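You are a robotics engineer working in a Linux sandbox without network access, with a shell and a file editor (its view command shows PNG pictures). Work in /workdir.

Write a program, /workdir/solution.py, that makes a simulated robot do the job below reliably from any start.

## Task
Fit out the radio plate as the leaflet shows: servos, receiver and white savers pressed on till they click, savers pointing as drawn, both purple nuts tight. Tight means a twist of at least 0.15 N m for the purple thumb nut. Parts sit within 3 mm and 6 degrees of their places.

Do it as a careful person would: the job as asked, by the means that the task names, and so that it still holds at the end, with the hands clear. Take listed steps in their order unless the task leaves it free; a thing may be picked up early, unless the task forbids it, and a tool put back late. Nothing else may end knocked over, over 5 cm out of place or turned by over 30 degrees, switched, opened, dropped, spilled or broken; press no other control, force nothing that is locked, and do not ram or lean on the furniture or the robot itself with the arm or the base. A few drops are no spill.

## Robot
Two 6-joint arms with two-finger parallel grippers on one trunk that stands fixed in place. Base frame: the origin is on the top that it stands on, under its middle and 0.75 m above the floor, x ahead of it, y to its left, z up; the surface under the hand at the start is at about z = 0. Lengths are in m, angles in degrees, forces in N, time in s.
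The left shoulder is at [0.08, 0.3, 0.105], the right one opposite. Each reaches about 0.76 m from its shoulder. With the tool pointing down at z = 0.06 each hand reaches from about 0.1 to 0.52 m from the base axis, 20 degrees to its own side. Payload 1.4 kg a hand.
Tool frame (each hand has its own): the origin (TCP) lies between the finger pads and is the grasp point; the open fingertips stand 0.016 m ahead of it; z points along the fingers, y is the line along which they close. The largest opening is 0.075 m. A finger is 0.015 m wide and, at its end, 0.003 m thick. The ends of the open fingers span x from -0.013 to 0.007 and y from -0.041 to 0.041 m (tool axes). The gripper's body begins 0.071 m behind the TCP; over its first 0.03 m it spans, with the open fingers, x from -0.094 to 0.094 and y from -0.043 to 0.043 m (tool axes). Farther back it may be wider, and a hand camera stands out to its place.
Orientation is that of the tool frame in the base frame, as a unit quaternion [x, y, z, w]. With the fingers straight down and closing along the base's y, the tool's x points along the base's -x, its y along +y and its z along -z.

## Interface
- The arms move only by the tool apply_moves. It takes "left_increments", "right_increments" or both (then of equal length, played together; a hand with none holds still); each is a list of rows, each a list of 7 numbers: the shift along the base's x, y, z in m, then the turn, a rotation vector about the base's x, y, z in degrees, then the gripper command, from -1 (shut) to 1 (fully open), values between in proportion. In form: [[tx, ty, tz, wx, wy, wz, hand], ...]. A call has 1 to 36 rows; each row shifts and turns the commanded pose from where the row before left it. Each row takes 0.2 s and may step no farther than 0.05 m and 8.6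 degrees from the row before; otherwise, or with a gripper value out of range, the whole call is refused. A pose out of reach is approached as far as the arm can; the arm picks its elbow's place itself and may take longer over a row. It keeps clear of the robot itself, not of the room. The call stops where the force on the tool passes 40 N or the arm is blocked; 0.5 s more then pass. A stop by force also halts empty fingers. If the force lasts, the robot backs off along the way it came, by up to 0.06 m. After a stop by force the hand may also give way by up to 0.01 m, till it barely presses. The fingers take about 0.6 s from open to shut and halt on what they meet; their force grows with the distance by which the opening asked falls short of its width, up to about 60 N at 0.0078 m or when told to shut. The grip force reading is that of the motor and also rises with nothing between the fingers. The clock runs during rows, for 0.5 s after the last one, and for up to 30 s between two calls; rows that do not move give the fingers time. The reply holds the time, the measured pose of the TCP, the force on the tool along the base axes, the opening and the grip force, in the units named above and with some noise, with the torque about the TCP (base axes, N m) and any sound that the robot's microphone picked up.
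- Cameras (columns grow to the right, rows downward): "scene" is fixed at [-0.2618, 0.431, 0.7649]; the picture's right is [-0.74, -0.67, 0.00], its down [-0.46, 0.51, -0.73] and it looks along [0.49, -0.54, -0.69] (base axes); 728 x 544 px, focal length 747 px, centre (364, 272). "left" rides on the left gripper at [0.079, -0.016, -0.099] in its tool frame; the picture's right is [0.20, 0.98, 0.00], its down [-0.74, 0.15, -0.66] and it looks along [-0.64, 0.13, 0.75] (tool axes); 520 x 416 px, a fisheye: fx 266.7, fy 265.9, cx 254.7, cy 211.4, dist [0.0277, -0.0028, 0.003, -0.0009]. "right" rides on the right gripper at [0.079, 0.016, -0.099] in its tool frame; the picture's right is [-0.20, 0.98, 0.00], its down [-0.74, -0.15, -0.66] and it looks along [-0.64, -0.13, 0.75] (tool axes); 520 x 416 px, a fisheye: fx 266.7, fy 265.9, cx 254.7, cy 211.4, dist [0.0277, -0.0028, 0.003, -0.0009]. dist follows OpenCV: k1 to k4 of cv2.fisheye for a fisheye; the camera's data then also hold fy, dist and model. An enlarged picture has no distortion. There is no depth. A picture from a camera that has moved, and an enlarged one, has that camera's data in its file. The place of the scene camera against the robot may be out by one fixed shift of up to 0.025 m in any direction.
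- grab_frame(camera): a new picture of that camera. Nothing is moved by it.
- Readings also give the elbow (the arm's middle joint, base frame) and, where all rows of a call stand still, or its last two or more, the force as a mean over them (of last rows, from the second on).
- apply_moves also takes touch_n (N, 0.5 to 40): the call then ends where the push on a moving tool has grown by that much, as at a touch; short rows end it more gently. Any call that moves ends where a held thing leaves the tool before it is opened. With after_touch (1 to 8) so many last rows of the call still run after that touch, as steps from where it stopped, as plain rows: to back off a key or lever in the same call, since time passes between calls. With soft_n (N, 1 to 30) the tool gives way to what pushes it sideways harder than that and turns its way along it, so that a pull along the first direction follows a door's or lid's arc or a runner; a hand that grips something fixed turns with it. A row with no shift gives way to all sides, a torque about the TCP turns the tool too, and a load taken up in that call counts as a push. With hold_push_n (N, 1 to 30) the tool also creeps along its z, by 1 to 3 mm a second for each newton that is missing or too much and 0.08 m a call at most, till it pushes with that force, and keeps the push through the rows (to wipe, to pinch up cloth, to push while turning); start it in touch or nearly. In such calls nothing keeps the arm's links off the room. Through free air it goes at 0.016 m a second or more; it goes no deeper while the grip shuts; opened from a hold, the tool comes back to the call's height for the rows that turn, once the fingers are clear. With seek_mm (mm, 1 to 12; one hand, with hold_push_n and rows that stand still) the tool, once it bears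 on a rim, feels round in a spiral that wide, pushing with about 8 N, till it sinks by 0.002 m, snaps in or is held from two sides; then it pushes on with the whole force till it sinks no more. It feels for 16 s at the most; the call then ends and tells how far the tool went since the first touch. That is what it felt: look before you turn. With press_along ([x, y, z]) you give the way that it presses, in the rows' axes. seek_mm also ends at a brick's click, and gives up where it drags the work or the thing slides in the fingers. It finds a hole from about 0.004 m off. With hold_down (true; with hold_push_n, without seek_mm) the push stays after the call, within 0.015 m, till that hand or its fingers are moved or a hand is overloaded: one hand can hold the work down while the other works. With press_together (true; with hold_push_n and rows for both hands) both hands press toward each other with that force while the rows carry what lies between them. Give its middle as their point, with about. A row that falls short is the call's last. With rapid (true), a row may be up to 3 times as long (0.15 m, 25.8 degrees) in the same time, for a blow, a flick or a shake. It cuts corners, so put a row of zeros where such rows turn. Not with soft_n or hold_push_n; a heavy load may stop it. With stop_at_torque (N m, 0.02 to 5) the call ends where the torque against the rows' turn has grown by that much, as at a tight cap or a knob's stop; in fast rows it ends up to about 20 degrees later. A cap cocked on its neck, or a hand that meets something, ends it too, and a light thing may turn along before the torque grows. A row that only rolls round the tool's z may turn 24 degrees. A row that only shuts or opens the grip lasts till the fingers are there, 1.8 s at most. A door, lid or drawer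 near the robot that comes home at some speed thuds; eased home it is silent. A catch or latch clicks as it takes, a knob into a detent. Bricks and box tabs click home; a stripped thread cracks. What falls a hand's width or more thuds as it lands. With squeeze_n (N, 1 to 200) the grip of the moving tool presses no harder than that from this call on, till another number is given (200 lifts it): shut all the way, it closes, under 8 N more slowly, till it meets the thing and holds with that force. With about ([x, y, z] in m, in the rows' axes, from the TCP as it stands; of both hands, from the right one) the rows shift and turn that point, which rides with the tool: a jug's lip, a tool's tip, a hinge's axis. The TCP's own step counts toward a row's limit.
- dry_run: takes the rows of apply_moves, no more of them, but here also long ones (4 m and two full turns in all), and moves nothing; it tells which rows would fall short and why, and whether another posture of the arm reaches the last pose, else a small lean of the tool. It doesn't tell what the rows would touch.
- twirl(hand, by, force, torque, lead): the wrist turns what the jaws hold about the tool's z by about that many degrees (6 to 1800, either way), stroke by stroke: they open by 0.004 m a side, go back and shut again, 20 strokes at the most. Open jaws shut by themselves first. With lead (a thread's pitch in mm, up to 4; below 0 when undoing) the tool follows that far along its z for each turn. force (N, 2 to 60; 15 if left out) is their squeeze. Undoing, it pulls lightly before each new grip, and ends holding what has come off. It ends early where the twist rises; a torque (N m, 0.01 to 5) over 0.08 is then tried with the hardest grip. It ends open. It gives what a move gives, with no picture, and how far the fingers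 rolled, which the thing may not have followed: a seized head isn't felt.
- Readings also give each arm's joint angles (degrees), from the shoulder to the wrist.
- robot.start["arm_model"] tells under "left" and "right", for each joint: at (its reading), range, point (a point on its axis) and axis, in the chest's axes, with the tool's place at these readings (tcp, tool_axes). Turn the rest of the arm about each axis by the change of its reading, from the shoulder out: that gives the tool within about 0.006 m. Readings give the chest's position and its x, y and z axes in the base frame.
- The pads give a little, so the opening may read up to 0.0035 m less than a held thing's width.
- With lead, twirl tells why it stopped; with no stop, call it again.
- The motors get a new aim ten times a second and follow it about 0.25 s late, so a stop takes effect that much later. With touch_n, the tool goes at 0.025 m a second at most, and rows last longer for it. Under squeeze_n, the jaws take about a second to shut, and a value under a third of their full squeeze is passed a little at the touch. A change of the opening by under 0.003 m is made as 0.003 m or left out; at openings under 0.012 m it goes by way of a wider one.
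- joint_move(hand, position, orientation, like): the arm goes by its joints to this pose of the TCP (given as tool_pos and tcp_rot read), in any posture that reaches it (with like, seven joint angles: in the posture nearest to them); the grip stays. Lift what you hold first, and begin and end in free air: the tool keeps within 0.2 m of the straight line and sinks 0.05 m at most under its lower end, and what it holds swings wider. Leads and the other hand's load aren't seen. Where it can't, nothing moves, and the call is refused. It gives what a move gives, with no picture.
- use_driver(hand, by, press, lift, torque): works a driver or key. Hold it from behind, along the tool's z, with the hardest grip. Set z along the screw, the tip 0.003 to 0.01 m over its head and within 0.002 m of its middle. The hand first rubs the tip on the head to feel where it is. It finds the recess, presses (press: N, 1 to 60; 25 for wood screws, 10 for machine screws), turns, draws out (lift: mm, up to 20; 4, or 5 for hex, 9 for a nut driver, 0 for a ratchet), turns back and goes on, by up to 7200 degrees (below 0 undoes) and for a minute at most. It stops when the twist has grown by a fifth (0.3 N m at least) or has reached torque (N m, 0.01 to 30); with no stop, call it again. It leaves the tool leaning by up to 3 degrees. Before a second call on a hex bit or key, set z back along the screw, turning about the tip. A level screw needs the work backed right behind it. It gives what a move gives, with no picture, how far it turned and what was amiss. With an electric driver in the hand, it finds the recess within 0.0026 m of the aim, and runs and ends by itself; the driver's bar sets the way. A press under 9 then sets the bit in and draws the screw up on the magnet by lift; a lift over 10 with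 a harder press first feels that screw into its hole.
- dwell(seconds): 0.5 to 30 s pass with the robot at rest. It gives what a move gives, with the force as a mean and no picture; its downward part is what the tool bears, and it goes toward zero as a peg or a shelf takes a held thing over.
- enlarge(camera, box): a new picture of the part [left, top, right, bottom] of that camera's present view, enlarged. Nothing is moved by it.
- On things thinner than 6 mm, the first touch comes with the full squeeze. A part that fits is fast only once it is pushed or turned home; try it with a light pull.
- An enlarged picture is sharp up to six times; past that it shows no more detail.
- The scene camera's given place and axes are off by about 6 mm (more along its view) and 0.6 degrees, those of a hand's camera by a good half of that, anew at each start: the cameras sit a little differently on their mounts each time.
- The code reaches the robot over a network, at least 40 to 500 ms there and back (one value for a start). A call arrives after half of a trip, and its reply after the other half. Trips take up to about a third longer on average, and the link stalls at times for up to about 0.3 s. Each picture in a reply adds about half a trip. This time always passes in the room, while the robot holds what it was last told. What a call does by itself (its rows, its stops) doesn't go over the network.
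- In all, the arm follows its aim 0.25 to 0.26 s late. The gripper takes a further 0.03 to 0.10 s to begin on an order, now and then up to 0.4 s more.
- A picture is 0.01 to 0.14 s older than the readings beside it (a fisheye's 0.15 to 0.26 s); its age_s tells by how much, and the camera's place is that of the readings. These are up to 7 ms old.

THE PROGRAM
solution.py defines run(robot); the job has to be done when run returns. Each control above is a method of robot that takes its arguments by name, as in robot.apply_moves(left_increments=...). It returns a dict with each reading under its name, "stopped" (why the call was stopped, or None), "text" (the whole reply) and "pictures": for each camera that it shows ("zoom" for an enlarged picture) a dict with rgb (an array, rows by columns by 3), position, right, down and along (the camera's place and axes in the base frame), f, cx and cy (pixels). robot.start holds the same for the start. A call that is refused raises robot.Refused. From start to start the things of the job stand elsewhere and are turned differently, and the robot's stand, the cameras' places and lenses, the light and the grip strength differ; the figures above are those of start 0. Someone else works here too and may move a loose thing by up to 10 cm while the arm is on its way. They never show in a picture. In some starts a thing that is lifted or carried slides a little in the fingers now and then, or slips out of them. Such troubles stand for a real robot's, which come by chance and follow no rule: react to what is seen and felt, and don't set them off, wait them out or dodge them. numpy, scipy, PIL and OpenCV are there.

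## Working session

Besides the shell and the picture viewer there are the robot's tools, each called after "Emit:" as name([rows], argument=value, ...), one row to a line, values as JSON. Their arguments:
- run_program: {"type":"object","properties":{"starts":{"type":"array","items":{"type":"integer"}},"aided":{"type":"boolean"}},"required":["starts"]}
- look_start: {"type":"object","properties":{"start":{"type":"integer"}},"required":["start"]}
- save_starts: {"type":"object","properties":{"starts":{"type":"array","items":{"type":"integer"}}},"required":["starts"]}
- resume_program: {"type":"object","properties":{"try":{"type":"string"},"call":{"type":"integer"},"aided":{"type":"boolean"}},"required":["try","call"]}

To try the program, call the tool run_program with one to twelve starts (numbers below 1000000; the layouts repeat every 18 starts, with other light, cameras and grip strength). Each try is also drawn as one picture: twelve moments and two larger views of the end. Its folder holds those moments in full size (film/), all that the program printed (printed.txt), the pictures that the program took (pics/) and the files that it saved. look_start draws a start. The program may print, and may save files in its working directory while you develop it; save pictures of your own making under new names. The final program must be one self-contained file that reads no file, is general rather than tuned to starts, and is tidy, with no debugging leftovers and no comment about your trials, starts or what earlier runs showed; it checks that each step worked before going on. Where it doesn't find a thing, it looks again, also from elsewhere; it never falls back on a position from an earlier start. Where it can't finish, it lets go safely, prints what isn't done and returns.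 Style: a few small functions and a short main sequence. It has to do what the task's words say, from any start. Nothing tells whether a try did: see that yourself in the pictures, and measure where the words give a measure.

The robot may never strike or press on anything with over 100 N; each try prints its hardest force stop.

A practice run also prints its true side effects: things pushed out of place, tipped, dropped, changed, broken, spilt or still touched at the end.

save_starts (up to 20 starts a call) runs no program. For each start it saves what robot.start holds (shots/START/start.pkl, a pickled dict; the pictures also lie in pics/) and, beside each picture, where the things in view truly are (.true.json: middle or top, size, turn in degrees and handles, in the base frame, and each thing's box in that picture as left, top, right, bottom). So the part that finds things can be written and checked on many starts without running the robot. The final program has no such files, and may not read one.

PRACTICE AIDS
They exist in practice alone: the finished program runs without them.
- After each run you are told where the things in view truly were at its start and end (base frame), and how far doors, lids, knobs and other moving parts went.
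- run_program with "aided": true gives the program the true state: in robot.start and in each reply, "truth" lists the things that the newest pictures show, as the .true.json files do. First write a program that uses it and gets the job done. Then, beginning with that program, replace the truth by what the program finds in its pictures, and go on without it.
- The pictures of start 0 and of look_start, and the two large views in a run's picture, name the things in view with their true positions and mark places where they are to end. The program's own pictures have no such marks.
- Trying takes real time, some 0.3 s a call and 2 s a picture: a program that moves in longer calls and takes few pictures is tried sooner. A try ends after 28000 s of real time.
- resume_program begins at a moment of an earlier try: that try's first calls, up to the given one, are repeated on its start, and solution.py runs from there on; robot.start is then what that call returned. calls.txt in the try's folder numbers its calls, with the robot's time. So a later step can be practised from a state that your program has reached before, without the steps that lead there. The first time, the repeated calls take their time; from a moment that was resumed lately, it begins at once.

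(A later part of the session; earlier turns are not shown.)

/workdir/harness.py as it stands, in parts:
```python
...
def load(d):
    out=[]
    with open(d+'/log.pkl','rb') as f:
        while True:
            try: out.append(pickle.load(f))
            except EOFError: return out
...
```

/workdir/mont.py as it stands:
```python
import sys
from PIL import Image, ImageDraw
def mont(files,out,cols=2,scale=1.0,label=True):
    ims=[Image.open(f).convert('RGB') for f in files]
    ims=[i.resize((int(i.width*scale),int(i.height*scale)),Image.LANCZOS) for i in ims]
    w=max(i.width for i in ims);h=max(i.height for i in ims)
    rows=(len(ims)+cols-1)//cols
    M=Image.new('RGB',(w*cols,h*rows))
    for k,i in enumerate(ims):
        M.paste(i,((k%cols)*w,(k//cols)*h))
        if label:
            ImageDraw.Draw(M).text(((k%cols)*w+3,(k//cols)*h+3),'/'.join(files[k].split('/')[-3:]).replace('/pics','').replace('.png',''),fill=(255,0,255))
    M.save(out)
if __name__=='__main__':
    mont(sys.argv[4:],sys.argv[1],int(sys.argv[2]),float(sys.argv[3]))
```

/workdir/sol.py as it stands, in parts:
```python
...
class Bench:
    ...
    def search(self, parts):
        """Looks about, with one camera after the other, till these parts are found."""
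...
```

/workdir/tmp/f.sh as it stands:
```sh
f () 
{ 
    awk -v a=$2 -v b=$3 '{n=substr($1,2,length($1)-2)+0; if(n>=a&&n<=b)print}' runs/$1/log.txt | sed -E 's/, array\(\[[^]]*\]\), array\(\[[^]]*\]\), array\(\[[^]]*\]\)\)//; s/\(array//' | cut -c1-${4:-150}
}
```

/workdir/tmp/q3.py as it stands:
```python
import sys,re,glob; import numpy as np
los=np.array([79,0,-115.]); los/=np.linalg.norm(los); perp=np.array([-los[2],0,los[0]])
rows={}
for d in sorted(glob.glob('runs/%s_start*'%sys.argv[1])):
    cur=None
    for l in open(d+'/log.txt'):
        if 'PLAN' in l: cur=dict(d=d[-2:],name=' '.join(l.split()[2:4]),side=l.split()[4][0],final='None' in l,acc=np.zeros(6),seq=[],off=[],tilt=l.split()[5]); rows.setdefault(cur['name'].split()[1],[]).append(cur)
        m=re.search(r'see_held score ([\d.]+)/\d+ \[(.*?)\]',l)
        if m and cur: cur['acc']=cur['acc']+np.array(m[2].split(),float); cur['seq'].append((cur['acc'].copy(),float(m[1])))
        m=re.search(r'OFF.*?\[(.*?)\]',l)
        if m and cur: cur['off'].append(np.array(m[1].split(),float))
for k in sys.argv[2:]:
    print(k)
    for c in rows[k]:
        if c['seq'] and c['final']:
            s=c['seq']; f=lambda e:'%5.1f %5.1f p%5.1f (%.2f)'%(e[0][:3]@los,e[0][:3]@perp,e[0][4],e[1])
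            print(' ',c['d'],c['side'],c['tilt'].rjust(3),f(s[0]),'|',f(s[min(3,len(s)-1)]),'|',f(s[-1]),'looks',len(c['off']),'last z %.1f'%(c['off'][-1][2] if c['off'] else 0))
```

```bash
cd /workdir; ls runs | tail -30; cat runs/036*/printed.txt | head -80; ls start0/pics; df -h . | tail -1
```

```text
032_start41
032_start42
032_start43
032_start44
032_start45
032_start46
032_start47
033_start37
033_start48
033_start49
033_start50
033_start51
033_start52
033_start53
034_start54
034_start55
034_start56
034_start57
034_start58
034_start59
034_start60
034_start61
034_start62
034_start63
034_start64
034_start65
035_start0
035_start1
035_start2
036_start0
at [ 248.8 -309.9   15.8] [ -3.1  -2.4 132.8  50.0  89.9  -0.1] [0.4, -0.4, 8.9]
0 gap [0.0 0.0 0.0 0.0 0.0 0.0] F [1.3, 0.1, 8.9] [-0.02, 0.01, 0.0] lead [-0.2  1.1  1.5 -1.7 -0.3  0.6] tau [-0.03, 1.61, 2.05, -0.1, 0.01, -0.01] None
8 gap [ 0.1 -0.0 -0.2 -0.0  0.0 -0.1] F [0.4, 0.5, 17.5] [0.02, 0.09, 0.0] lead [-0.2  2.1  2.5 -3.7 -0.3  0.5] tau [-0.1, 2.9, 3.19, -0.8, 0.11, -0.02] None
16 gap [ 0.4  0.6 -0.8 -0.0 -0.0 -0.0] F [0.2, -0.8, 24.0] [0.04, 0.06, 0.06] lead [-0.3  2.9  3.5 -5.6 -0.3  0.4] tau [0.09, 4.02, 4.35, -1.09, -0.09, 0.09] None
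22 gap [-1.8  0.2 -2.7  0.0  0.7 -0.1] F [1.0, -1.8, 27.5] [0.08, 0.04, -0.01] lead [-0.2  3.2  4.1 -7.2 -0.3  0.5] tau [0.34, 4.7, 5.29, -1.03, -0.21, 0.06] None
at [ 249.8 -309.3   12.7] [-14.3  -7.8 138.3  49.6  90.0  58.7] [-1.3, -1.2, 9.4]
0 gap [0.0 0.0 0.0 0.0 0.0 0.0] F [-0.7, -1.0, 9.9] [-0.14, -0.05, 0.0] lead [ 0.0  1.4  1.3 -1.7  0.1  0.4] tau [0.2, 1.69, 1.93, -0.25, 0.06, 0.04] None
8 gap [-0.4 -0.5 -0.4 -0.1  0.2  0.0] F [-1.3, -1.5, 16.6] [-0.16, -0.07, 0.01] lead [ 0.1  2.1  2.5 -2.9  1.7  0.4] tau [0.29, 2.78, 3.14, -0.49, 0.19, 0.08] None
16 gap [-1.5 -0.4 -1.3 -0.2  0.5  0.0] F [-1.9, -1.7, 23.9] [-0.17, -0.09, -0.05] lead [ 0.0  3.0  3.5 -4.0  3.3  0.4] tau [0.39, 3.97, 4.45, -0.77, 0.41, 0.05] None
22 gap [-4.0 -0.1 -3.5 -0.0  1.1  0.0] F [-0.3, -0.4, 27.9] [-0.16, -0.17, -0.06] lead [ 0.1  3.3  4.0 -4.7  4.6  0.5] tau [0.14, 4.82, 5.77, -0.49, 0.86, -0.04] None
at [419.6 -30.4  17.8] [36.9 56.8 45.0 78.1 90.0  0.0] [4.8, 2.7, 7.1]
0 gap [0.0 0.0 0.0 0.0 0.0 0.0] F [4.1, 3.2, 5.9] [-0.05, 0.01, 0.02] lead [-0.3  1.6  0.7 -1.0 -0.6  0.1] tau [-0.07, 2.95, 2.4, 0.96, -0.02, 0.02] None
8 gap [-0.2 -0.4 -0.5  0.0  0.3 -0.1] F [2.6, 2.7, 13.0] [-0.05, 0.02, 0.04] lead [-0.2  3.9  2.0 -1.7 -0.4  0.1] tau [-0.31, 5.86, 3.52, 0.28, 0.07, 0.01] None
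16 gap [-0.9 -0.7 -1.5  0.0  0.4 -0.1] F [4.2, 1.8, 20.4] [-0.01, 0.07, 0.02] lead [-0.2  6.5  2.7 -1.9 -0.3  0.1] tau [0.47, 9.09, 5.22, 0.12, -0.15, 0.07] None
22 gap [-1.2 -1.0 -2.1  0.4  1.0 -0.4] F [-0.2, -1.9, 24.4] [0.06, 0.02, 0.03] lead [ 0.1  8.1  3.9 -2.6  0.3  0.1] tau [0.6, 10.38, 4.81, -1.35, -0.17, 0.09] None
at [419.8 -30.2  18.7] [ 42.3  45.7  65.0  69.3  90.1 -74.3] [-0.3, 0.9, 8.6]
0 gap [ 0.1  0.0 -0.0  0.0 -0.0 -0.0] F [0.0, 1.6, 8.5] [-0.02, 0.08, 0.05] lead [-0.1  2.2  1.5 -2.0  0.6  0.2] tau [-0.63, 3.66, 2.25, 0.09, -0.13, 0.08] None
8 gap [-0.8 -0.0 -0.6 -0.0  0.2 -0.0] F [0.1, 1.8, 15.4] [-0.01, 0.09, 0.07] lead [-0.2  4.6  2.8 -2.1 -0.3  0.1] tau [-0.69, 6.62, 3.95, 0.05, -0.39, 0.11] None
16 gap [-2.1 -0.5 -2.0 -0.2  0.3  0.2] F [-0.9, 1.4, 23.0] [-0.03, 0.07, 0.01] lead [-0.3  7.2  3.7 -2.1 -1.3  0.2] tau [-0.76, 9.79, 5.49, -0.28, -0.68, 0.0] None
22 gap [-3.8 -1.9 -6.3 -1.3  0.5  0.4] F [-1.3, 0.8, 26.2] [0.04, 0.04, -0.01] lead [-0.5  8.5  4.5 -2.3 -2.6  0.2] tau [-0.63, 11.17, 6.14, -0.41, -0.82, -0.04] None
000_left.json
000_left.png
000_right.json
000_right.png
000_scene.json
000_scene.png
/dev/vda        252G  5.2G   76G   7% /
```

```bash
cd /workdir; cp -r src tmp/src_v3; python3 tmp/q3.py 034 saver nut | head -60; grep -n "pop" runs/034_start57/log.txt | head
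```

```text
saver
  54 r   0   1.0   0.0 p  1.7 (0.59) |   1.5  -0.2 p  1.4 (0.61) |   1.5  -0.2 p  1.4 (0.61) looks 3 last z 2.6
  54 r   0   0.3   0.3 p -0.5 (0.51) |   1.5   0.2 p  0.1 (0.69) |   1.5   0.2 p  0.1 (0.69) looks 3 last z 2.5
  55 r -12  -2.2  -0.4 p  0.2 (0.55) |  -2.4  -0.3 p -0.1 (0.64) |  -2.2  -0.3 p -0.1 (0.66) looks 4 last z 2.3
  55 l   0  -1.2   0.4 p -0.2 (0.64) |  -0.6   0.4 p -0.5 (0.63) |  -0.7   0.4 p -0.5 (0.65) looks 5 last z 2.7
  57 r   0  -1.6  -0.5 p -0.8 (0.67) |  -1.4  -0.4 p -0.0 (0.64) |  -1.7  -0.4 p  0.5 (0.64) looks 6 last z 1.3
  57 r  12   3.2   1.2 p -0.7 (0.65) |   3.4   1.2 p -0.4 (0.69) |   3.4   1.2 p -0.4 (0.68) looks 4 last z 2.5
  58 l  12  -2.6  -2.3 p -1.3 (0.64) |  -1.7  -2.3 p -0.9 (0.72) |  -1.7  -2.3 p -0.9 (0.72) looks 4 last z 2.9
  58 r   0   0.8   1.2 p -0.4 (0.64) |   1.7   1.2 p -0.4 (0.66) |   2.2   1.1 p -0.7 (0.66) looks 4 last z 2.8
  60 l   0   0.3   0.4 p -0.2 (0.62) |   2.1   0.7 p  4.2 (0.64) |   1.9   0.9 p  4.7 (0.63) looks 4 last z 3.4
  60 r   0  -1.3  -1.0 p -0.1 (0.56) |   1.7  -0.5 p  4.6 (0.67) |   1.1  -0.5 p  3.9 (0.65) looks 37 last z 7.2
  60 r   0  -0.8   0.6 p -1.2 (0.55) |   0.1   0.7 p  1.8 (0.63) |  -0.1   0.8 p  2.0 (0.61) looks 4 last z 2.3
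  61 r   0   0.5   0.7 p -1.1 (0.61) |   1.8   0.7 p -1.7 (0.71) |   1.7   0.8 p -1.6 (0.75) looks 4 last z 2.6
  61 r   0   2.3   0.7 p  0.3 (0.67) |   2.8   0.6 p  0.6 (0.66) |   2.8   0.6 p  0.6 (0.66) looks 3 last z 0.6
  62 r   0  -0.2   2.6 p -0.7 (0.51) |  -0.1   2.6 p -0.4 (0.65) |   0.0   2.7 p -0.2 (0.65) looks 6 last z 1.9
  62 r   0  -0.1  -0.2 p -0.6 (0.65) |   0.2  -0.1 p -0.7 (0.62) |   0.7  -0.0 p -0.6 (0.64) looks 23 last z 2.2
  63 r   0  -2.4  -0.3 p  0.2 (0.50) |  -2.2  -0.3 p  0.5 (0.76) |  -2.1  -0.4 p  0.5 (0.75) looks 5 last z 2.2
  63 r   0  -0.2   2.0 p -0.4 (0.55) |   1.1   2.1 p  0.7 (0.60) |   1.2   2.1 p  0.9 (0.61) looks 5 last z 2.7
  64 r   0   3.8  -0.5 p -1.2 (0.48) |   6.9  -0.2 p  2.8 (0.67) |   5.0  -0.7 p  3.8 (0.64) looks 55 last z 0.4
  64 r   0  -0.3  -0.1 p -0.3 (0.64) |   0.9   0.0 p  1.4 (0.62) |   1.1  -0.0 p  2.9 (0.63) looks 21 last z 3.0
  64 r   0  -0.7   0.1 p  2.4 (0.63) |  -0.3  -0.1 p  2.0 (0.66) |   0.2   0.2 p  4.9 (0.60) looks 27 last z 3.4
  64 r   0   1.3  -1.0 p  2.0 (0.60) |   2.8  -0.8 p  3.1 (0.68) |   5.0   0.3 p 20.9 (0.52) looks 51 last z 3.1
  64 r   0  -1.1   0.4 p -0.8 (0.54) |   0.2   0.7 p  0.9 (0.62) |   0.3   0.8 p  2.4 (0.54) looks 28 last z 3.0
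  64 r   0   1.2  -0.5 p -1.0 (0.56) |   3.9  -0.1 p  2.4 (0.69) |   2.6  -0.5 p  6.7 (0.64) looks 51 last z 3.2
  64 r   0  -0.6  -0.7 p -0.4 (0.65) |   0.8  -0.8 p -1.2 (0.60) |   0.9  -0.7 p -1.0 (0.63) looks 5 last z 2.6
  64 r   0  -0.4   0.5 p -0.4 (0.61) |  -0.2   0.6 p -0.0 (0.66) |  -0.3   0.7 p -0.2 (0.62) looks 6 last z 2.0
nut
  54 r   0  -0.6   0.5 p  0.7 (0.67) |  -0.7   0.5 p  0.3 (0.64) |  -0.7   0.5 p  0.3 (0.64) looks 1 last z 25.6
  54 r   0   2.0   1.7 p  0.0 (0.63) |   2.1   1.7 p  0.0 (0.60) |   2.1   1.7 p  0.0 (0.60) looks 0 last z 0.0
  54 r   0  -0.9  -0.7 p -0.5 (0.60) |   0.7  -0.5 p  0.1 (0.61) |   0.7  -0.5 p  0.1 (0.61) looks 3 last z 5.8
  54 r   0   0.3  -0.7 p  0.5 (0.61) |  -0.6  -0.8 p -0.1 (0.64) |  -0.3  -0.9 p -0.6 (0.63) looks 5 last z 4.7
  55 r   0   3.1  -0.9 p  0.3 (0.57) |   3.8  -0.8 p  0.7 (0.58) |   3.7  -0.6 p  2.4 (0.64) looks 7 last z 6.1
  55 r   0  -0.9  -0.6 p  1.2 (0.63) |  -0.3  -0.4 p  1.7 (0.62) |  -0.6  -0.4 p  1.6 (0.67) looks 6 last z 6.2
  57 r   0   1.0  -0.5 p -0.2 (0.59) |   1.0  -0.8 p -0.7 (0.67) |   1.2  -0.6 p -0.1 (0.60) looks 3 last z 12.2
  57 r   0   0.2  -1.3 p -0.1 (0.64) |   0.4  -1.5 p -0.8 (0.67) |   0.1  -1.4 p -0.8 (0.59) looks 3 last z 13.1
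  57 r   0   2.3   1.4 p  0.1 (0.56) |   3.2   1.5 p  0.4 (0.67) |   3.3   1.3 p -0.5 (0.66) looks 15 last z 6.4
  57 r   0  -2.0   0.6 p -0.2 (0.60) |  -2.4   0.6 p -0.3 (0.66) |  -2.0   0.6 p -0.6 (0.66) looks 5 last z 5.7
  58 r   0   0.9   0.4 p -0.4 (0.59) |   1.1   0.4 p  0.1 (0.67) |   1.0   0.4 p -0.2 (0.64) looks 6 last z 5.4
  58 r   0  -0.9  -1.5 p -0.5 (0.64) |  -0.5  -1.3 p  0.2 (0.64) |  -0.8  -1.3 p  0.1 (0.64) looks 6 last z 6.0
  60 r   0   2.9   0.9 p  0.2 (0.59) |   3.4   1.1 p  1.0 (0.59) |   3.0   1.1 p  1.3 (0.57) looks 6 last z 6.0
  60 r   0  -1.4  -0.5 p -0.4 (0.58) |  -2.1  -0.5 p -0.3 (0.65) |  -0.8  -0.3 p  1.0 (0.58) looks 24 last z 5.3
  61 r   0  -0.2  -0.6 p -0.5 (0.57) |   0.1  -0.7 p -0.5 (0.63) |   0.1  -0.7 p -0.5 (0.63) looks 3 last z 5.2
  61 r   0   0.8  -0.4 p -0.6 (0.56) |   1.0  -0.5 p -0.5 (0.59) |   0.6  -0.4 p -0.2 (0.58) looks 5 last z 6.0
  62 r   0   1.4   1.3 p  0.1 (0.60) |   1.2   1.5 p  0.2 (0.64) |   1.6   1.4 p  0.7 (0.67) looks 11 last z 5.4
  62 r  12  -1.5  -2.6 p  1.3 (0.54) |  -1.4  -2.7 p  1.2 (0.56) |  -1.4  -2.7 p  1.2 (0.56) looks 0 last z 0.0
  62 r   0   0.9  -0.0 p  0.7 (0.59) |   0.7  -0.1 p  0.7 (0.63) |   1.3  -0.2 p  0.7 (0.62) looks 6 last z 5.5
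  63 r   0   0.2   1.8 p -0.5 (0.60) |   0.5   1.7 p -1.0 (0.68) |   0.5   1.7 p -1.0 (0.68) looks 3 last z 6.1
  63 r   0  -0.4  -0.8 p  0.2 (0.66) |  -0.5  -0.7 p  0.2 (0.67) |  -0.5  -0.7 p  0.2 (0.67) looks 3 last z 6.3
  64 r   0   1.4   0.4 p -0.5 (0.60) |   2.3   0.5 p -0.1 (0.58) |   2.4   0.5 p  0.3 (0.62) looks 6 last z 5.9
  64 r   0   1.1  -0.7 p -0.8 (0.59) |   1.3  -0.8 p -0.9 (0.60) |   1.3  -0.8 p -0.9 (0.60) looks 3 last z 5.0
145:[208]   >> joint_move heard: pop
```

```bash
cd /workdir; for s in 60 64; do echo == $s; grep -E "OFF white|STEP 1[01]|SETBACK|press|heard" runs/034_start$s/log.txt | awk '/STEP 10/{p=1} p' | head -50 | cut -c1-130; done
```

```text
== 60
[510] STEP 10 t 872.8
[523] OFF white sa [-1.6  1.2 45.1  0.1 -0.2 -0.7] F [-0.2, 0.0, -2.6]
[528] OFF white sa [ 1.3 -1.4 11.3 -2.8 -1.9  1. ] F [-0.5, -0.4, 1.8]
[533] OFF white sa [-0.   0.6  8.9 -0.9 -0.4  0.7] F [-0.5, -0.4, 1.5]
[536] OFF white sa [ 0.7 -0.7  3.4 -1.8 -0.7  0.9] F [0.6, -1.1, 4.6]
[537] press 16
[539] press 20
[540]   >> apply_moves heard: snap
[543] STEP 11 t 930.2
[559] OFF white sa [-0.6 -4.3 46.2 -3.9 -0.8  0.2] F [3.0, 3.4, 1.2]
[564] OFF white sa [ 2.4  0.1  7.7 -1.3 -0.1 -0.3] F [0.7, -0.9, 2.4]
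[567] OFF white sa [ 0.3  0.2  7.6 -0.1  0.1  0.1] F [0.5, -0.9, 1.2]
[570] OFF white sa [ 0.4  0.2  7.4 -0.1  0.   0. ] F [3.2, -0.2, 12.3]
[574] OFF white sa [-0.3  0.5  8.  -0.2  0.  -0.2] F [1.0, 0.4, 1.9]
[577] OFF white sa [-0.5  0.6  7.4  0.2  0.3 -0.1] F [2.1, 0.1, 11.8]
[584] OFF white sa [-0.7 -0.   8.3 -0.   0.3  0.1] F [0.3, 0.1, 2.1]
[587] OFF white sa [-1.   0.   7.4  0.   0.3  0.1] F [1.9, 1.0, 11.9]
[591] OFF white sa [-0.2  0.9  7.5 -0.   0.  -0. ] F [1.3, 0.0, 1.6]
[595] OFF white sa [-0.3  0.1  8.6  0.2  0.1  0.2] F [0.5, -0.5, 2.2]
[598] OFF white sa [-0.4 -1.7  4.   0.1 -0.2  0.3] F [0.2, 0.2, 8.5]
[602] OFF white sa [ 0.6  0.7  7.9  0.  -0.1 -0. ] F [1.3, 0.0, 2.3]
[605] OFF white sa [0.3 0.9 7.4 0.1 0.1 0. ] F [1.7, 0.3, 11.3]
[611] OFF white sa [-0.4  1.   8.6  0.  -0.   0.2] F [0.1, 0.2, 1.1]
[614] OFF white sa [-0.6  0.9  7.4  0.2 -0.   0.2] F [1.5, -0.5, 10.3]
[620] OFF white sa [-0.4  0.2  7.5 -0.1 -0.3 -0.1] F [1.4, -1.0, 1.2]
[623] OFF white sa [-0.6  0.1  7.4 -0.1 -0.3 -0.1] F [1.7, 0.9, 11.3]
[628] OFF white sa [ 0.3 -0.1  8.4  0.2  0.1  0. ] F [0.1, -0.4, 2.4]
[631] OFF white sa [-0.4 -1.7  3.9  0.1  0.3  0.2] F [1.2, -0.8, 10.2]
[636] OFF white sa [ 1.5  0.6  7.7 -0.2 -0.4 -0.1] F [1.3, -0.3, 2.2]
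[639] OFF white sa [ 1.3  0.6  7.4 -0.2 -0.3 -0.1] F [2.2, 1.1, 11.8]
[645] OFF white sa [ 0.2  2.2  8.4  0.3 -0.   0.1] F [0.6, -0.3, 2.1]
[649] OFF white sa [ 0.2  1.   8.6  0.1 -0.1  0.1] F [1.6, 0.1, 2.7]
[652] OFF white sa [0.  1.1 7.5 0.1 0.1 0.1] F [2.4, 0.8, 11.0]
[656] OFF white sa [-0.8  1.6  8.  -0.1  0.   0. ] F [0.2, -0.3, 2.1]
[659] OFF white sa [-1.   1.7  7.6 -0.   0.1  0.1] F [2.0, -1.1, 11.0]
[668] OFF white sa [-2.5 -0.   8.5 -0.2 -0.2 -0.1] F [1.1, -1.6, 1.6]
[676] OFF white sa [-2.9  1.1  9.8  0.4  0.4  0. ] F [0.5, -0.3, 2.0]
[684] OFF white sa [-2.6  1.6  9.5  0.3  0.3 -0.2] F [0.3, -1.1, 1.4]
[692] OFF white sa [-3.1  1.9 10.  -0.1  0.2 -0.1] F [1.9, -0.3, 1.2]
[695] OFF white sa [-2.5  0.4  7.4  0.   0.2 -0.1] F [2.6, -0.7, 12.8]
[703] OFF white sa [-1.7 -0.9  9.1  0.1  0.4  0. ] F [0.5, -0.4, 2.0]
[711] OFF white sa [-1.4 -0.7  9.5  0.   0.1  0. ] F [0.6, -0.1, 1.8]
[714] OFF white sa [-0.5 -1.7  4.1 -0.1 -0.2  0. ] F [0.2, -0.4, 5.4]
[723] OFF white sa [-0.9 -0.7  8.9  0.2  0.2 -0.1] F [1.0, 0.8, 0.9]
[730] OFF white sa [ 1.2 -0.8  8.8 -0.1 -0.   0.1] F [1.3, -0.9, 1.4]
[733] OFF white sa [ 1.2 -0.8  7.2  0.  -0.1  0.1] F [2.4, 0.0, 12.1]
[734] SETBACK it does not go in
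[758] OFF white sa [-1.8 -3.7 43.8  0.8 -0.9  0.2] F [1.9, 2.0, 0.8]
[764] OFF white sa [ 2.4  1.1  8.5 -0.2 -2.5 -0.5] F [1.9, -0.1, 1.1]
[768] OFF white sa [0.1 0.9 7.8 0.5 0.2 0.1] F [0.7, 0.0, 2.2]
== 64
[452] STEP 10 t 957.5
[465] OFF white sa [-0.7  2.9 47.3 -2.8 -0.8 -0.5] F [2.3, 2.1, 2.1]
[469] OFF white sa [ 0.5 -2.   8.2 -2.7  0.9  0.3] F [0.2, 0.4, 2.5]
[472] OFF white sa [0.6 0.8 7.8 0.7 0.  0.1] F [2.5, -1.0, 3.1]
[475] OFF white sa [ 0.7  0.9  8.5 -0.7  0.3 -0.3] F [1.2, -1.5, 3.5]
[478] OFF white sa [ 0.7  0.9  8.1 -0.4  0.2 -0.5] F [1.6, 2.3, 15.3]
[484] OFF white sa [ 1.   1.4  8.4 -0.2 -0.1 -0.3] F [-0.1, -0.4, 7.2]
[489] OFF white sa [ 0.5  0.6  8.5  0.4 -0.1 -0. ] F [0.6, 0.2, 7.1]
[492] OFF white sa [ 0.6  0.6  8.5  0.2 -0.3 -0. ] F [-0.2, 0.5, 16.8]
[497] OFF white sa [ 0.6  1.8  8.7  0.1  0.  -0.2] F [-0.5, 0.2, 4.6]
[500] OFF white sa [0.8 1.3 8.5 0.  0.1 0. ] F [-0.7, -1.7, 5.1]
[506] OFF white sa [ 0.2  0.9  8.7 -0.3 -0.3 -0.2] F [0.7, -0.3, 6.9]
[509] OFF white sa [ 0.3  0.9  8.6 -0.1 -0.3 -0.2] F [-1.5, 3.1, 17.2]
[515] OFF white sa [ 1.2  0.6  8.4  0.1 -0.2 -0.5] F [1.0, -0.8, 6.5]
[518] OFF white sa [0.6 1.4 8.6 0.1 0.2 0.2] F [0.8, -0.4, 7.1]
[525] OFF white sa [ 1.3  1.4  8.5  0.3 -0.1  0.2] F [0.4, 0.8, 7.7]
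[530] OFF white sa [ 0.5  1.3  8.5 -0.2 -0.1 -0.1] F [1.4, -0.5, 4.4]
[533] OFF white sa [ 0.5  1.5  7.6  0.1 -0.2 -0.1] F [-0.2, 1.5, 18.3]
[540] OFF white sa [ 2.   1.   8.5 -0.5 -0.   0.1] F [0.6, -0.8, 5.4]
[548] OFF white sa [ 0.1 -1.3  7.2 -0.6  0.2 -0.2] F [1.2, -0.7, 2.7]
[551] OFF white sa [ 1.4  1.5  8.3  0.6 -0.2 -0. ] F [-0.2, -0.4, 7.1]
[554] OFF white sa [ 1.3  1.6  8.3  0.2  0.  -0. ] F [1.0, -0.2, 5.7]
[557] OFF white sa [ 1.4  1.5  8.4  0.1 -0.  -0. ] F [1.3, 2.1, 16.7]
[562] OFF white sa [ 0.7  2.1  8.6  0.  -0.1  0. ] F [1.3, -0.4, 4.7]
[568] OFF white sa [ 0.7  2.7  8.7  0.4 -0.2 -0.2] F [-0.2, -0.7, 7.9]
[572] OFF white sa [ 1.2  2.   8.8 -0.2 -0.5 -0.1] F [0.6, 0.5, 7.9]
[577] OFF white sa [ 0.7  1.2  8.8  0.2  0.  -0.3] F [0.3, -0.1, 9.0]
[580] OFF white sa [ 0.7  1.2  8.5  0.2 -0.3 -0.4] F [0.6, 1.3, 19.0]
[588] OFF white sa [-0.7  1.2  8.6  0.  -0.  -0.3] F [0.3, -0.2, 6.6]
[594] OFF white sa [-0.5  0.3  8.5  0.1 -0.3  0.2] F [1.1, -0.9, 6.5]
[597] OFF white sa [-0.4  0.3  8.6 -0.2 -0.4  0. ] F [0.2, 0.4, 19.4]
[606] OFF white sa [ 1.2 -0.5  8.5 -0.2 -0.4  0.1] F [0.5, -1.0, 8.3]
[609] OFF white sa [ 0.5  1.   8.7  0.4 -0.   0.1] F [0.4, 0.1, 9.3]
[617] OFF white sa [ 0.7  2.   8.6  0.4 -0.2  0.4] F [0.0, 0.2, 8.5]
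[620] OFF white sa [ 1.2  0.9  8.6  0.2 -0.7  0.5] F [1.1, -0.2, 9.1]
[623] OFF white sa [ 1.3  0.9  8.6 -0.1 -0.9  0.2] F [0.3, -0.5, 19.6]
[630] OFF white sa [ 1.8  2.1  8.5  0.1 -0.2  0.5] F [0.1, -0.4, 11.3]
[638] OFF white sa [0.4 3.1 8.6 0.1 0.  0.7] F [0.5, 0.3, 9.4]
[646] OFF white sa [-2.   3.4  8.9  0.2  0.3  0.3] F [0.2, -0.7, 11.1]
[654] OFF white sa [-0.8  3.3  9.   0.4 -0.1  0.8] F [-0.9, -0.1, 10.7]
[657] OFF white sa [-0.8  3.3  8.8  0.2 -0.5  0.4] F [0.2, -0.2, 21.0]
[666] OFF white sa [-2.8  6.6  9.  -0.  -0.2  0.6] F [0.2, 0.0, 13.8]
[674] OFF white sa [-5.5  8.   9.1  0.7  0.2  0.7] F [-1.7, -0.4, 14.3]
[682] OFF white sa [-3.8  4.5  8.9 -0.1 -0.4  0.5] F [-0.1, -0.5, 15.7]
[690] OFF white sa [-7.6  5.4  4.7 -0.4  0.5  0.5] F [-0.3, -0.5, 12.9]
[693] OFF white sa [-7.5  5.5  4.4 -0.5  0.4  0.5] F [-0.8, 1.2, 22.8]
[702] OFF white sa [-8.5  6.2  4.4  0.1  0.3  0.7] F [-0.6, -0.5, 13.2]
[710] OFF white sa [-8.5  5.8  3.3  0.3 -0.1  0.8] F [0.5, -0.7, 12.1]
[718] OFF white sa [-10.9   6.    4.3  -0.4  -0.1   1. ] F [-0.9, -1.5, 12.9]
[726] OFF white sa [-12.4   6.1   4.1   0.2   0.3   1.1] F [-1.2, -2.1, 14.1]
```

```bash
cd /workdir; ls runs/034_start60/ov | awk '$0>"0555" && $0<"0572"'; ls runs/034_start64/ov | awk '$0>"0455" && $0<"0480"'; cat fitdims.py | head -70; . tmp/f.sh; f 034_start57 190 225
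```

```text
0556_see_held.jpg
0558_see_held.jpg
0559_see_plate.jpg
0563_see_held.jpg
0564_see_plate.jpg
0566_see_held.jpg
0567_see_plate.jpg
0569_see_held.jpg
0570_see_plate.jpg
0455_see_loose.jpg
0461_see_held.jpg
0464_see_held.jpg
0465_see_plate.jpg
0468_see_held.jpg
0469_see_plate.jpg
0471_see_held.jpg
0472_see_plate.jpg
0474_see_held.jpg
0475_see_plate.jpg
0477_see_held.jpg
0478_see_plate.jpg
import sys,pickle,glob; sys.path.insert(0,'/workdir')
from sol import *
np.set_printoptions(precision=2,suppress=True,linewidth=200)
U=np.r_[[MM]*3,[DEG]*3]
def fits(pattern):
    out=[]
    for f in sorted(glob.glob('/workdir/runs/'+pattern+'/fits.pkl')):
        with open(f,'rb') as h:
            while True:
                try: e=pickle.load(h)
                except EOFError: break
                e['run']=f.split('/')[-2]; e['view']=View(e['pic'],e['cam']); out.append(e)
    return out
def rows(shape,T,view,screens,spread,dshapes):
    P,px,al,w=visible_edges(shape,T,view,screens)
    if not len(P): return None
    ac=al[:,::-1]*[-1,1]
    sl=np.stack([((view.pixels(P+1e-5*a)-px)*ac).sum(1)/1e-5 for a in (X,Y,Z)],1)
    off,clear=nearest_edges(view,px,al,spread); B=[]
    from scipy.spatial import cKDTree
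    for s2,h in dshapes:
        P2=visible_edges(s2,T,view,screens)[0]; d,i=cKDTree(P2).query(P); D=np.where((d<abs(h)*MM*3)[:,None],P2[i]-P,0)/h
        B.append((D*sl).sum(1))
    return np.c_[sl,np.cross(P-T[:3,3],sl)],np.array(B).T,off,w*clear/(1+(off/spread)**2)**2/(1.5*spread)**2
def refine(make,p,free,E,prior,spreads=(3,2.5,2,1.5,1.2,1.2,1.2),reg=2.0):
    p=dict(p)
    for sg in spreads:
        S=make(p); ds=[]
        for k in free:
            for h in (.002,-.002):
                S2=make({**p,k:p[k]+h})
                if len(S2.edges)==len(S.edges): break
            ds.append((S2,h))
        H=np.eye(len(free))/reg**2; g=np.zeros(len(free))
        for e in E:
            info,T0=prior(e)
            m=Match([(S,e['view'])],e['pose'],info,T0,e['screens'],(sg*1.5,sg,sg)); e['pose'],e['score']=m.pose,m.score
            r=rows(S,e['pose'],e['view'],e['screens'],sg,ds)
            if r is None: continue
            A,B,o,w=r; Haa=A.T@(A*w[:,None])+info; Hab=A.T@(B*w[:,None]); ga=A.T@(w*o)+info@gap(e['pose'],T0)
            H+=B.T@(B*w[:,None])-Hab.T@np.linalg.solve(Haa,Hab); g+=B.T@(w*o)-Hab.T@np.linalg.solve(Haa,ga)
        for k,x in zip(free,np.linalg.solve(H,g)*1.2): p[k]=round(float(p[k]+x),3)
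    print('score %.3f n=%d'%(np.mean([e['score'] for e in E]),len(E)),' '.join('%s=%.2f(%.2f)'%(k,p[k],s) for k,s in zip(free,np.sqrt(np.diag(np.linalg.inv(H))))))
    return p
def show(S,E,out,cols=4,scale=1.0):
    from PIL import Image
    ims=[]
    for e in E:
        img=e['view'].rgb.copy()
        for u in visible_edges(S,e['pose'],e['view'],e['screens'])[1]: cv2.circle(img,tuple(np.round(u*16).astype(int)),10,(0,255,0),-1,cv2.LINE_AA,4)
        cv2.putText(img,'%s %d %.2f'%(e['run'],e['n'],e['score']),(3,16),0,.5,(255,0,255),1); ims.append(cv2.resize(img,(int(520*scale),)*2))
    while len(ims)%cols: ims.append(ims[0]*0)
    Image.fromarray(np.vstack([np.hstack(ims[i:i+cols]) for i in range(0,len(ims),cols)])).save(out)
def servo_p(p):
    s=Shape(1.0).prism(rectangle(0,0,p['a'],p['b']),0,p['h'],radius=p['r'])
    for y in (-1,1): s.prism(rectangle(0,y*(p['fb']+19)/2,p['fa'],(p['fb']-19)/2),p['f0'],p['f1'],radius=p['fr'])
    s.prism(circle(0,p['sy'],p['br']),p['h'],p['bh'],(.7,0,.7)); s.prism(circle(0,p['sy'],p['sr'],24),p['bh'],p['sh'],(2,1,2),p['srr'])
    return s.rim(rectangle(0,p['ly'],p['la'],p['lb']),p['h']+p['lz'],1.5)
SERVO=dict(a=10,b=20,h=38,r=.8,fb=27,fa=10,f0=26,f1=28.5,fr=.6,sy=-10,br=6.7,bh=40,sr=2.8,sh=44,srr=.6,ly=10.65,la=9.9,lb=6.25,lz=0)
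def rx_p(p): return Shape(1.0).prism(rectangle(0,0,p['a'],p['b']),0,p['h'],radius=p['r']).rim(rectangle(0,p['ly'],p['la'],p['lb']),p['h']+p['lz'],2)
RX=dict(a=13,b=18,h=17,r=1,ly=10.9,la=10.2,lb=4.2,lz=0)
def bat_p(p):
    s=Shape(1.2); s.axes=turn(np.pi/2*X)
    return s.prism(np.vstack([circle(x,z,p['c'],8,k*np.pi/2,(k+1)*np.pi/2) for k,(x,z) in enumerate(np.roll(rectangle(0,p['h']/2,p['a']-p['c'],p['h']/2-p['c']),2,0))]),-p['b'],p['b'],radius=p['r'])
BAT=dict(a=14.5,b=26,h=29,c=7,r=.3)
def bar_p(p):
    s=Shape(1.2).prism(rectangle(0,0,p['a'],p['b']),0,p['h'],radius=p['r'])
    for y in (-p['y'],p['y']): s.rim(circle(0,y,p['hr'],24),p['h'],3,out=-1).rim(circle(0,y,p['hr'],24),0,3,up=-1,out=-1)
    return s
BAR=dict(a=9,b=44,h=8,r=.8,y=35,hr=2.75)
[193] see_held score 0.70/269 [-0.3 -0.1  0.1 -0.  -0.5 -0. ] 1.2s
[194] see_plate score 0.70/323 ([ 0.4,  0.1, -0.9, -0. , -0.1,  0.2]) 1.7s
[194] OFF red serv [ 2.2 -0.1 28.4  0.4 -0.3 -0.7] F [0.0, -0.2, 2.1]
[199] see_held score 0.70/270 [-0.1 -0.1  0.1  0.2 -0.  -0.1] 1.0s
[200] see_plate score 0.71/319 ([ 0.3,  0.1, -0.5, -0.3, -0.3,  0.2]) 1.1s
[200] OFF red serv [ 0.8  0.4 29.2 -0.   0.2  0.1] F [0.9, -1.2, 0.7]
[202] see_held score 0.70/211 [ 0.7  0.2 -0.4 -0.1  0.8 -0. ] 1.0s
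[203] see_plate score 0.70/318 ([ 0.5,  0. , -0. , -0. , -0.2, -0. ]) 1.8s
[203] OFF red serv [-0.1 -0.4 20.5 -0.6  0.1  0.2] F [0.8, -0.2, 1.9]
[204] press 20
[206] press 25
[207]   >> apply_moves heard: snap
[208]   >> joint_move heard: pop
[209]   >> apply_moves heard: snap
[210] CHECKPOINT 3
[210] STEP 4 t 364.3
[212] identify purple nut [ 625.3 -384.7   10. ] 0.24/188
[213] identify purple nut [ 565.9 -343.9   10. ] 0.30/186
[213] identify score 0.30/186 purple nut 1.9s
[213] PLAN green receiver left -24 0.0 [160.  60.   0.]
[216] loose green receiver 0.84 0.84 [ 0. -0. -0. -0.  0. -0.]
[216] see_loose score 0.84/250 [479.4  -0.3   6.5] 1.8s
[223] see_held score 0.69/201 [ 1.1  0.1 -0.5 -0.3  0.5  0. ] 1.1s
[225] see_held score 0.71/201 [ 0.1 -0.  -0.3 -0.1 -0.   0. ] 0.9s
```

```bash
cd /workdir; python3 mont.py tmp/m.png 3 1.0 runs/034_start60/ov/0556_see_held.jpg runs/034_start60/ov/0558_see_held.jpg runs/034_start60/ov/0569_see_held.jpg runs/034_start64/ov/0461_see_held.jpg runs/034_start64/ov/0464_see_held.jpg runs/034_start64/ov/0477_see_held.jpg; sed -n 70,140p fitdims.py; cat tmp/q3.py
```

```text
BAR=dict(a=9,b=44,h=8,r=.8,y=35,hr=2.75)
def nut_p(p):
    s=Shape(.8).prism(circle(0,0,p['R']),p['z'],p['h'],radius=p['r']).prism(circle(0,0,p['n']),0,p['z'],(0,1,1))
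    return s.rim(circle(0,0,p['hr'],24),p['h'],3,out=-1).rim(circle(0,0,p['hr'],24),0,3,up=-1,out=-1)
NUT=dict(R=12,z=5,h=15,r=.3,n=6.5,hr=2.65)
def saver_p(p):
    s=Shape(.7).prism(circle(0,0,p['R']),0,p['h'],radius=p['r'])
    s.prism(np.vstack([circle(0,p['y1'],p['w1'],9,np.pi,2*np.pi),[[p['w0'],-5],[-p['w0'],-5]]]),p['a0'],p['a1'],radius=p['ar'])
    for k in ('d0','d1','d2'): s.rim(circle(0,p[k],p['dr'],8),p['a1'],2,out=-1)
    return s.rim(circle(0,0,p['hr'],24),p['h']+p['hz'],2,out=-1)
SAVER=dict(R=7.5,h=12,r=.1,y1=-20.85,w1=3,w0=4.5,a0=0,a1=3.45,ar=.1,d0=-12.9,d1=-16.9,d2=-20.85,dr=.85,hr=2.3,hz=0)
def plate_p(p):
    s=Shape(2.5).prism(rectangle(0,0,p['ba'],p['bb']),p['b0'],p['b1'],(.5,.3,.3),p['br']); s.prism(rectangle(0,0,p['da'],p['db']),42-p['dt'],42,(1,0.3,0),p['dr'])
    for x in (p['w0'],p['w1']): s.rim(rectangle(x,0,p['wa'],p['wb']),42,.7,out=-1)
    for x,a,b,t in ((p['rx'],p['ra'],p['rb'],p['rt']),(p['px'],p['pa'],p['pb'],p['pt'])):
        s.prism(rectangle(x,0,a,b),42,t,(1.5,1.5,1.5),p['tr']); s.rim(rectangle(x,0,a-p['wall'],b-p['wall']),t-p['wz'],.5,out=-1)
    for y in (-p['sy'],p['sy']): s.prism(circle(p['sx'],y,p['sr'],24),42,p['st'],(1,0,1),p['srr'])
    return s
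PL=dict(ba=100,bb=48,b0=0,b1=10,br=.5,da=96,db=44,dt=2,dr=.01,w0=-74,w1=-30,wa=10.3,wb=20.35,rx=14,ra=16.4,rb=21.45,rt=49.7,px=66,pa=18.1,pb=29.6,pt=52.8,tr=.01,wall=2.9,wz=0,sy=35,sx=66,sr=2.5,st=90,srr=1.5)
import sys,re,glob; import numpy as np
los=np.array([79,0,-115.]); los/=np.linalg.norm(los); perp=np.array([-los[2],0,los[0]])
rows={}
for d in sorted(glob.glob('runs/%s_start*'%sys.argv[1])):
    cur=None
    for l in open(d+'/log.txt'):
        if 'PLAN' in l: cur=dict(d=d[-2:],name=' '.join(l.split()[2:4]),side=l.split()[4][0],final='None' in l,acc=np.zeros(6),seq=[],off=[],tilt=l.split()[5]); rows.setdefault(cur['name'].split()[1],[]).append(cur)
        m=re.search(r'see_held score ([\d.]+)/\d+ \[(.*?)\]',l)
        if m and cur: cur['acc']=cur['acc']+np.array(m[2].split(),float); cur['seq'].append((cur['acc'].copy(),float(m[1])))
        m=re.search(r'OFF.*?\[(.*?)\]',l)
        if m and cur: cur['off'].append(np.array(m[1].split(),float))
for k in sys.argv[2:]:
    print(k)
    for c in rows[k]:
        if c['seq'] and c['final']:
            s=c['seq']; f=lambda e:'%5.1f %5.1f p%5.1f (%.2f)'%(e[0][:3]@los,e[0][:3]@perp,e[0][4],e[1])
            print(' ',c['d'],c['side'],c['tilt'].rjust(3),f(s[0]),'|',f(s[min(3,len(s)-1)]),'|',f(s[-1]),'looks',len(c['off']),'last z %.1f'%(c['off'][-1][2] if c['off'] else 0))
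```

View /workdir/tmp/m.png

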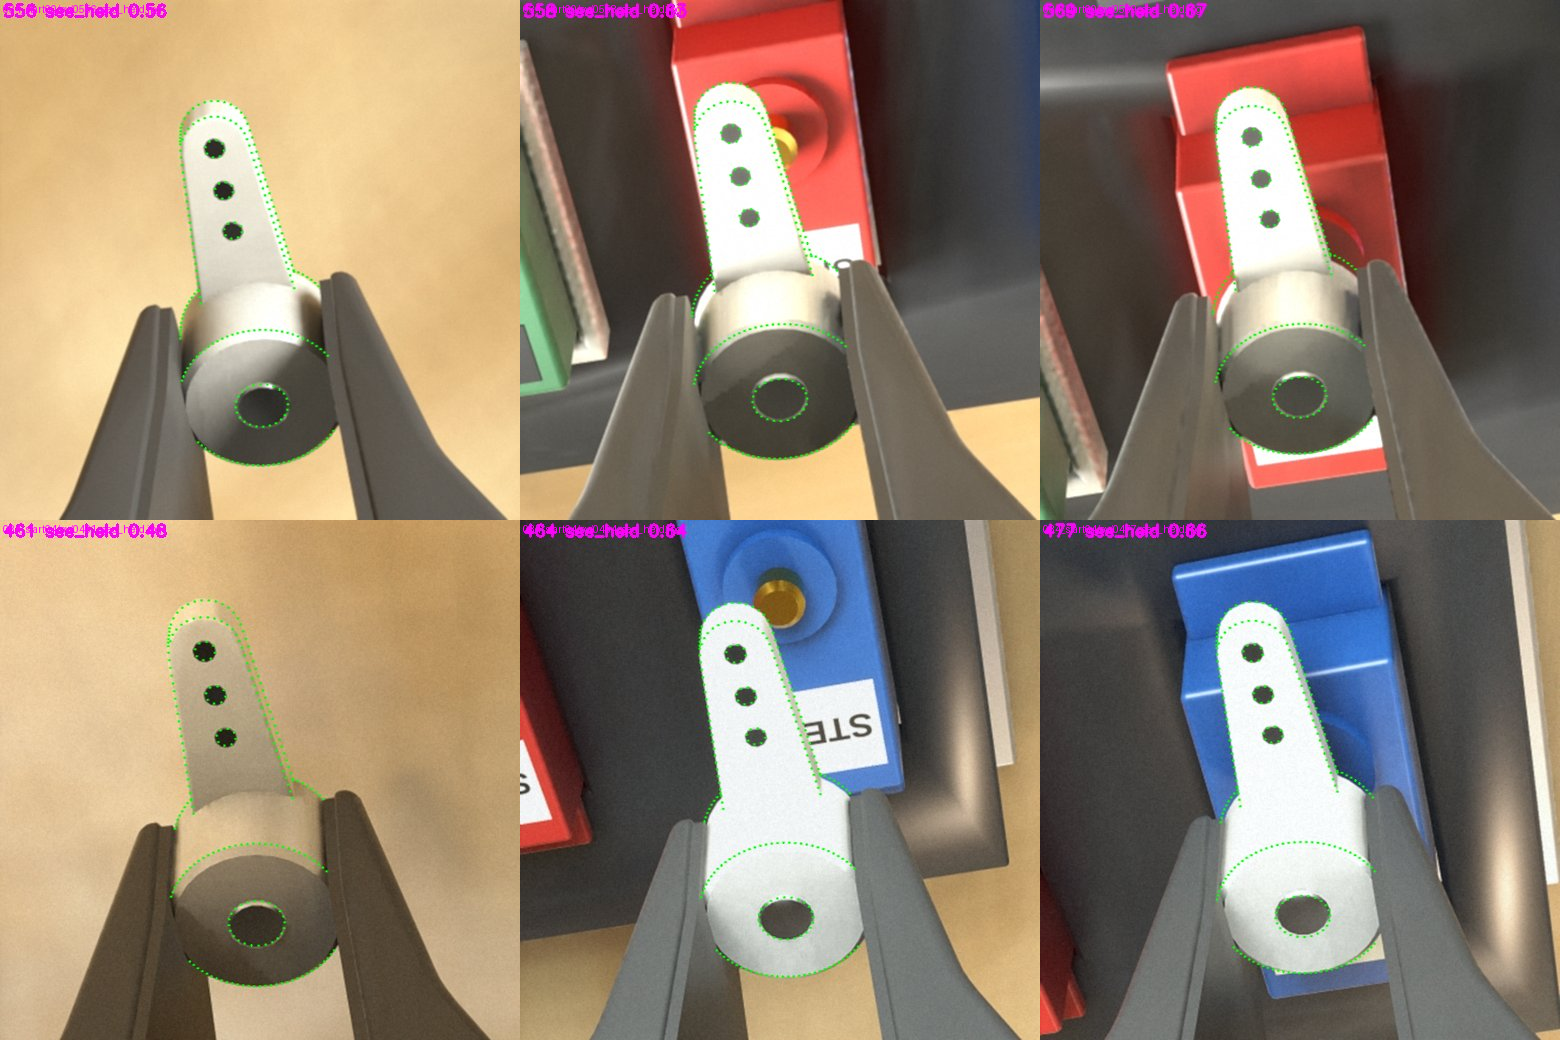

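```bash
cd /workdir; cat > tmp/caught.py <<'EOF'
import sys,re,glob; import numpy as np
# heights seen after each feed (a look that follows a look by exactly 3 calls)
out={}
for d in sorted(glob.glob('runs/03[1-4]_start*')):
    prev=None
    for l in open(d+'/log.txt'):
        m=re.search(r'\[(\d+)\] OFF (.*?) \[(.*?)\] F \[(.*?)\]',l)
        if m:
            n=int(m[1]); o=np.array(m[3].split(),float); F=np.array(m[4].split(','),float)
            if prev and n-prev[0]==3 and F[2]-prev[2][2]>5: out.setdefault(m[2].split()[1][:2] if 'ser' not in m[2] else 'servo',[]).append((d[5:].replace('_start','/'),round(o[2],1),round(np.hypot(*o[:2]),1)))
            prev=(n,o,F)
for k,v in out.items():
    print(k); runs={}
    for d,z,r in v: runs.setdefault(d,[]).append('%.1f(%.1f)'%(z,r))
    for d,z in runs.items(): print('  ',d,' '.join(z[:14]))
EOF
python3 tmp/caught.py; ./py -c "
from harness import load
L=load('runs/034_start60'); print([k for k in L[0][3].keys()])
L=load('runs/033_start50'); print([k for k in L[0][3].keys()]); print(L[0][3].get('truth',[None])[:3])"
```

```text
sa
   031/18 2.7(0.3)
   034/54 2.5(0.2)
   034/55 2.7(0.4)
   034/60 7.4(0.4) 7.4(0.8) 7.4(1.0) 4.0(1.7) 7.4(0.9) 7.4(1.1) 7.4(0.6) 3.9(1.7) 7.4(1.4) 7.5(1.1) 7.6(2.0) 7.4(2.5) 7.2(1.4)
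   034/62 5.1(2.0) 5.1(2.1) 5.1(2.1) 5.3(2.9)
   034/64 8.1(1.1) 8.5(0.8) 8.6(0.9) 7.6(1.6) 8.4(2.1) 8.5(1.4) 8.6(0.5) 8.6(1.6) 8.8(3.4) 4.4(9.3) 3.9(13.9) 8.3(1.3) 9.0(4.9) 8.4(7.6)
n
   034/54 5.8(1.0)
   034/55 6.7(1.0) 6.1(0.8) 6.2(1.1)
   034/57 11.9(1.9)
   034/60 6.0(0.5) 9.3(2.4) 9.2(3.2) 9.1(2.0)
   034/61 6.0(0.8)
   034/62 10.6(2.5)
servo
   034/60 25.4(1.3) 24.8(0.8)
   034/63 25.2(1.1)
re
   034/61 2.1(0.3)
   034/64 1.7(0.3)
['stopped', 'text', 't', 'left_tool_pos', 'left_tcp_rot', 'left_contact_force', 'left_moment', 'left_width', 'left_finger_force', 'left_joint angles', 'left_elbow', 'right_tool_pos', 'right_tcp_rot', 'right_contact_force', 'right_moment', 'right_width', 'right_finger_force', 'right_joint angles', 'right_elbow', 'chest position', 'chest axes', 'truth', 'pictures', 'arm_model']
['stopped', 'text', 't', 'left_tool_pos', 'left_tcp_rot', 'left_contact_force', 'left_moment', 'left_width', 'left_finger_force', 'left_joint angles', 'left_elbow', 'right_tool_pos', 'right_tcp_rot', 'right_contact_force', 'right_moment', 'right_width', 'right_finger_force', 'right_joint angles', 'right_elbow', 'chest position', 'chest axes', 'truth', 'pictures', 'arm_model']
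[{'name': 'radio plate', 'centre': [0.316, -0.188, 0.045], 'size': [0.2, 0.096, 0.09], 'yaw': -81.0, 'tilt': 0, 'foot_top_z': [0.0, 0.09]}, {'name': 'orange battery pack', 'centre': [0.17, -0.206, 0.015], 'size': [0.029, 0.052, 0.029], 'yaw': 44.0, 'tilt': 0, 'foot_top_z': [0.0, 0.029]}, {'name': 'yellow battery bar', 'centre': [0.33, -0.356, 0.004], 'size': [0.018, 0.088, 0.008], 'yaw': -77.0, 'tilt': 0, 'foot_top_z': [0.0, 0.008]}]
```

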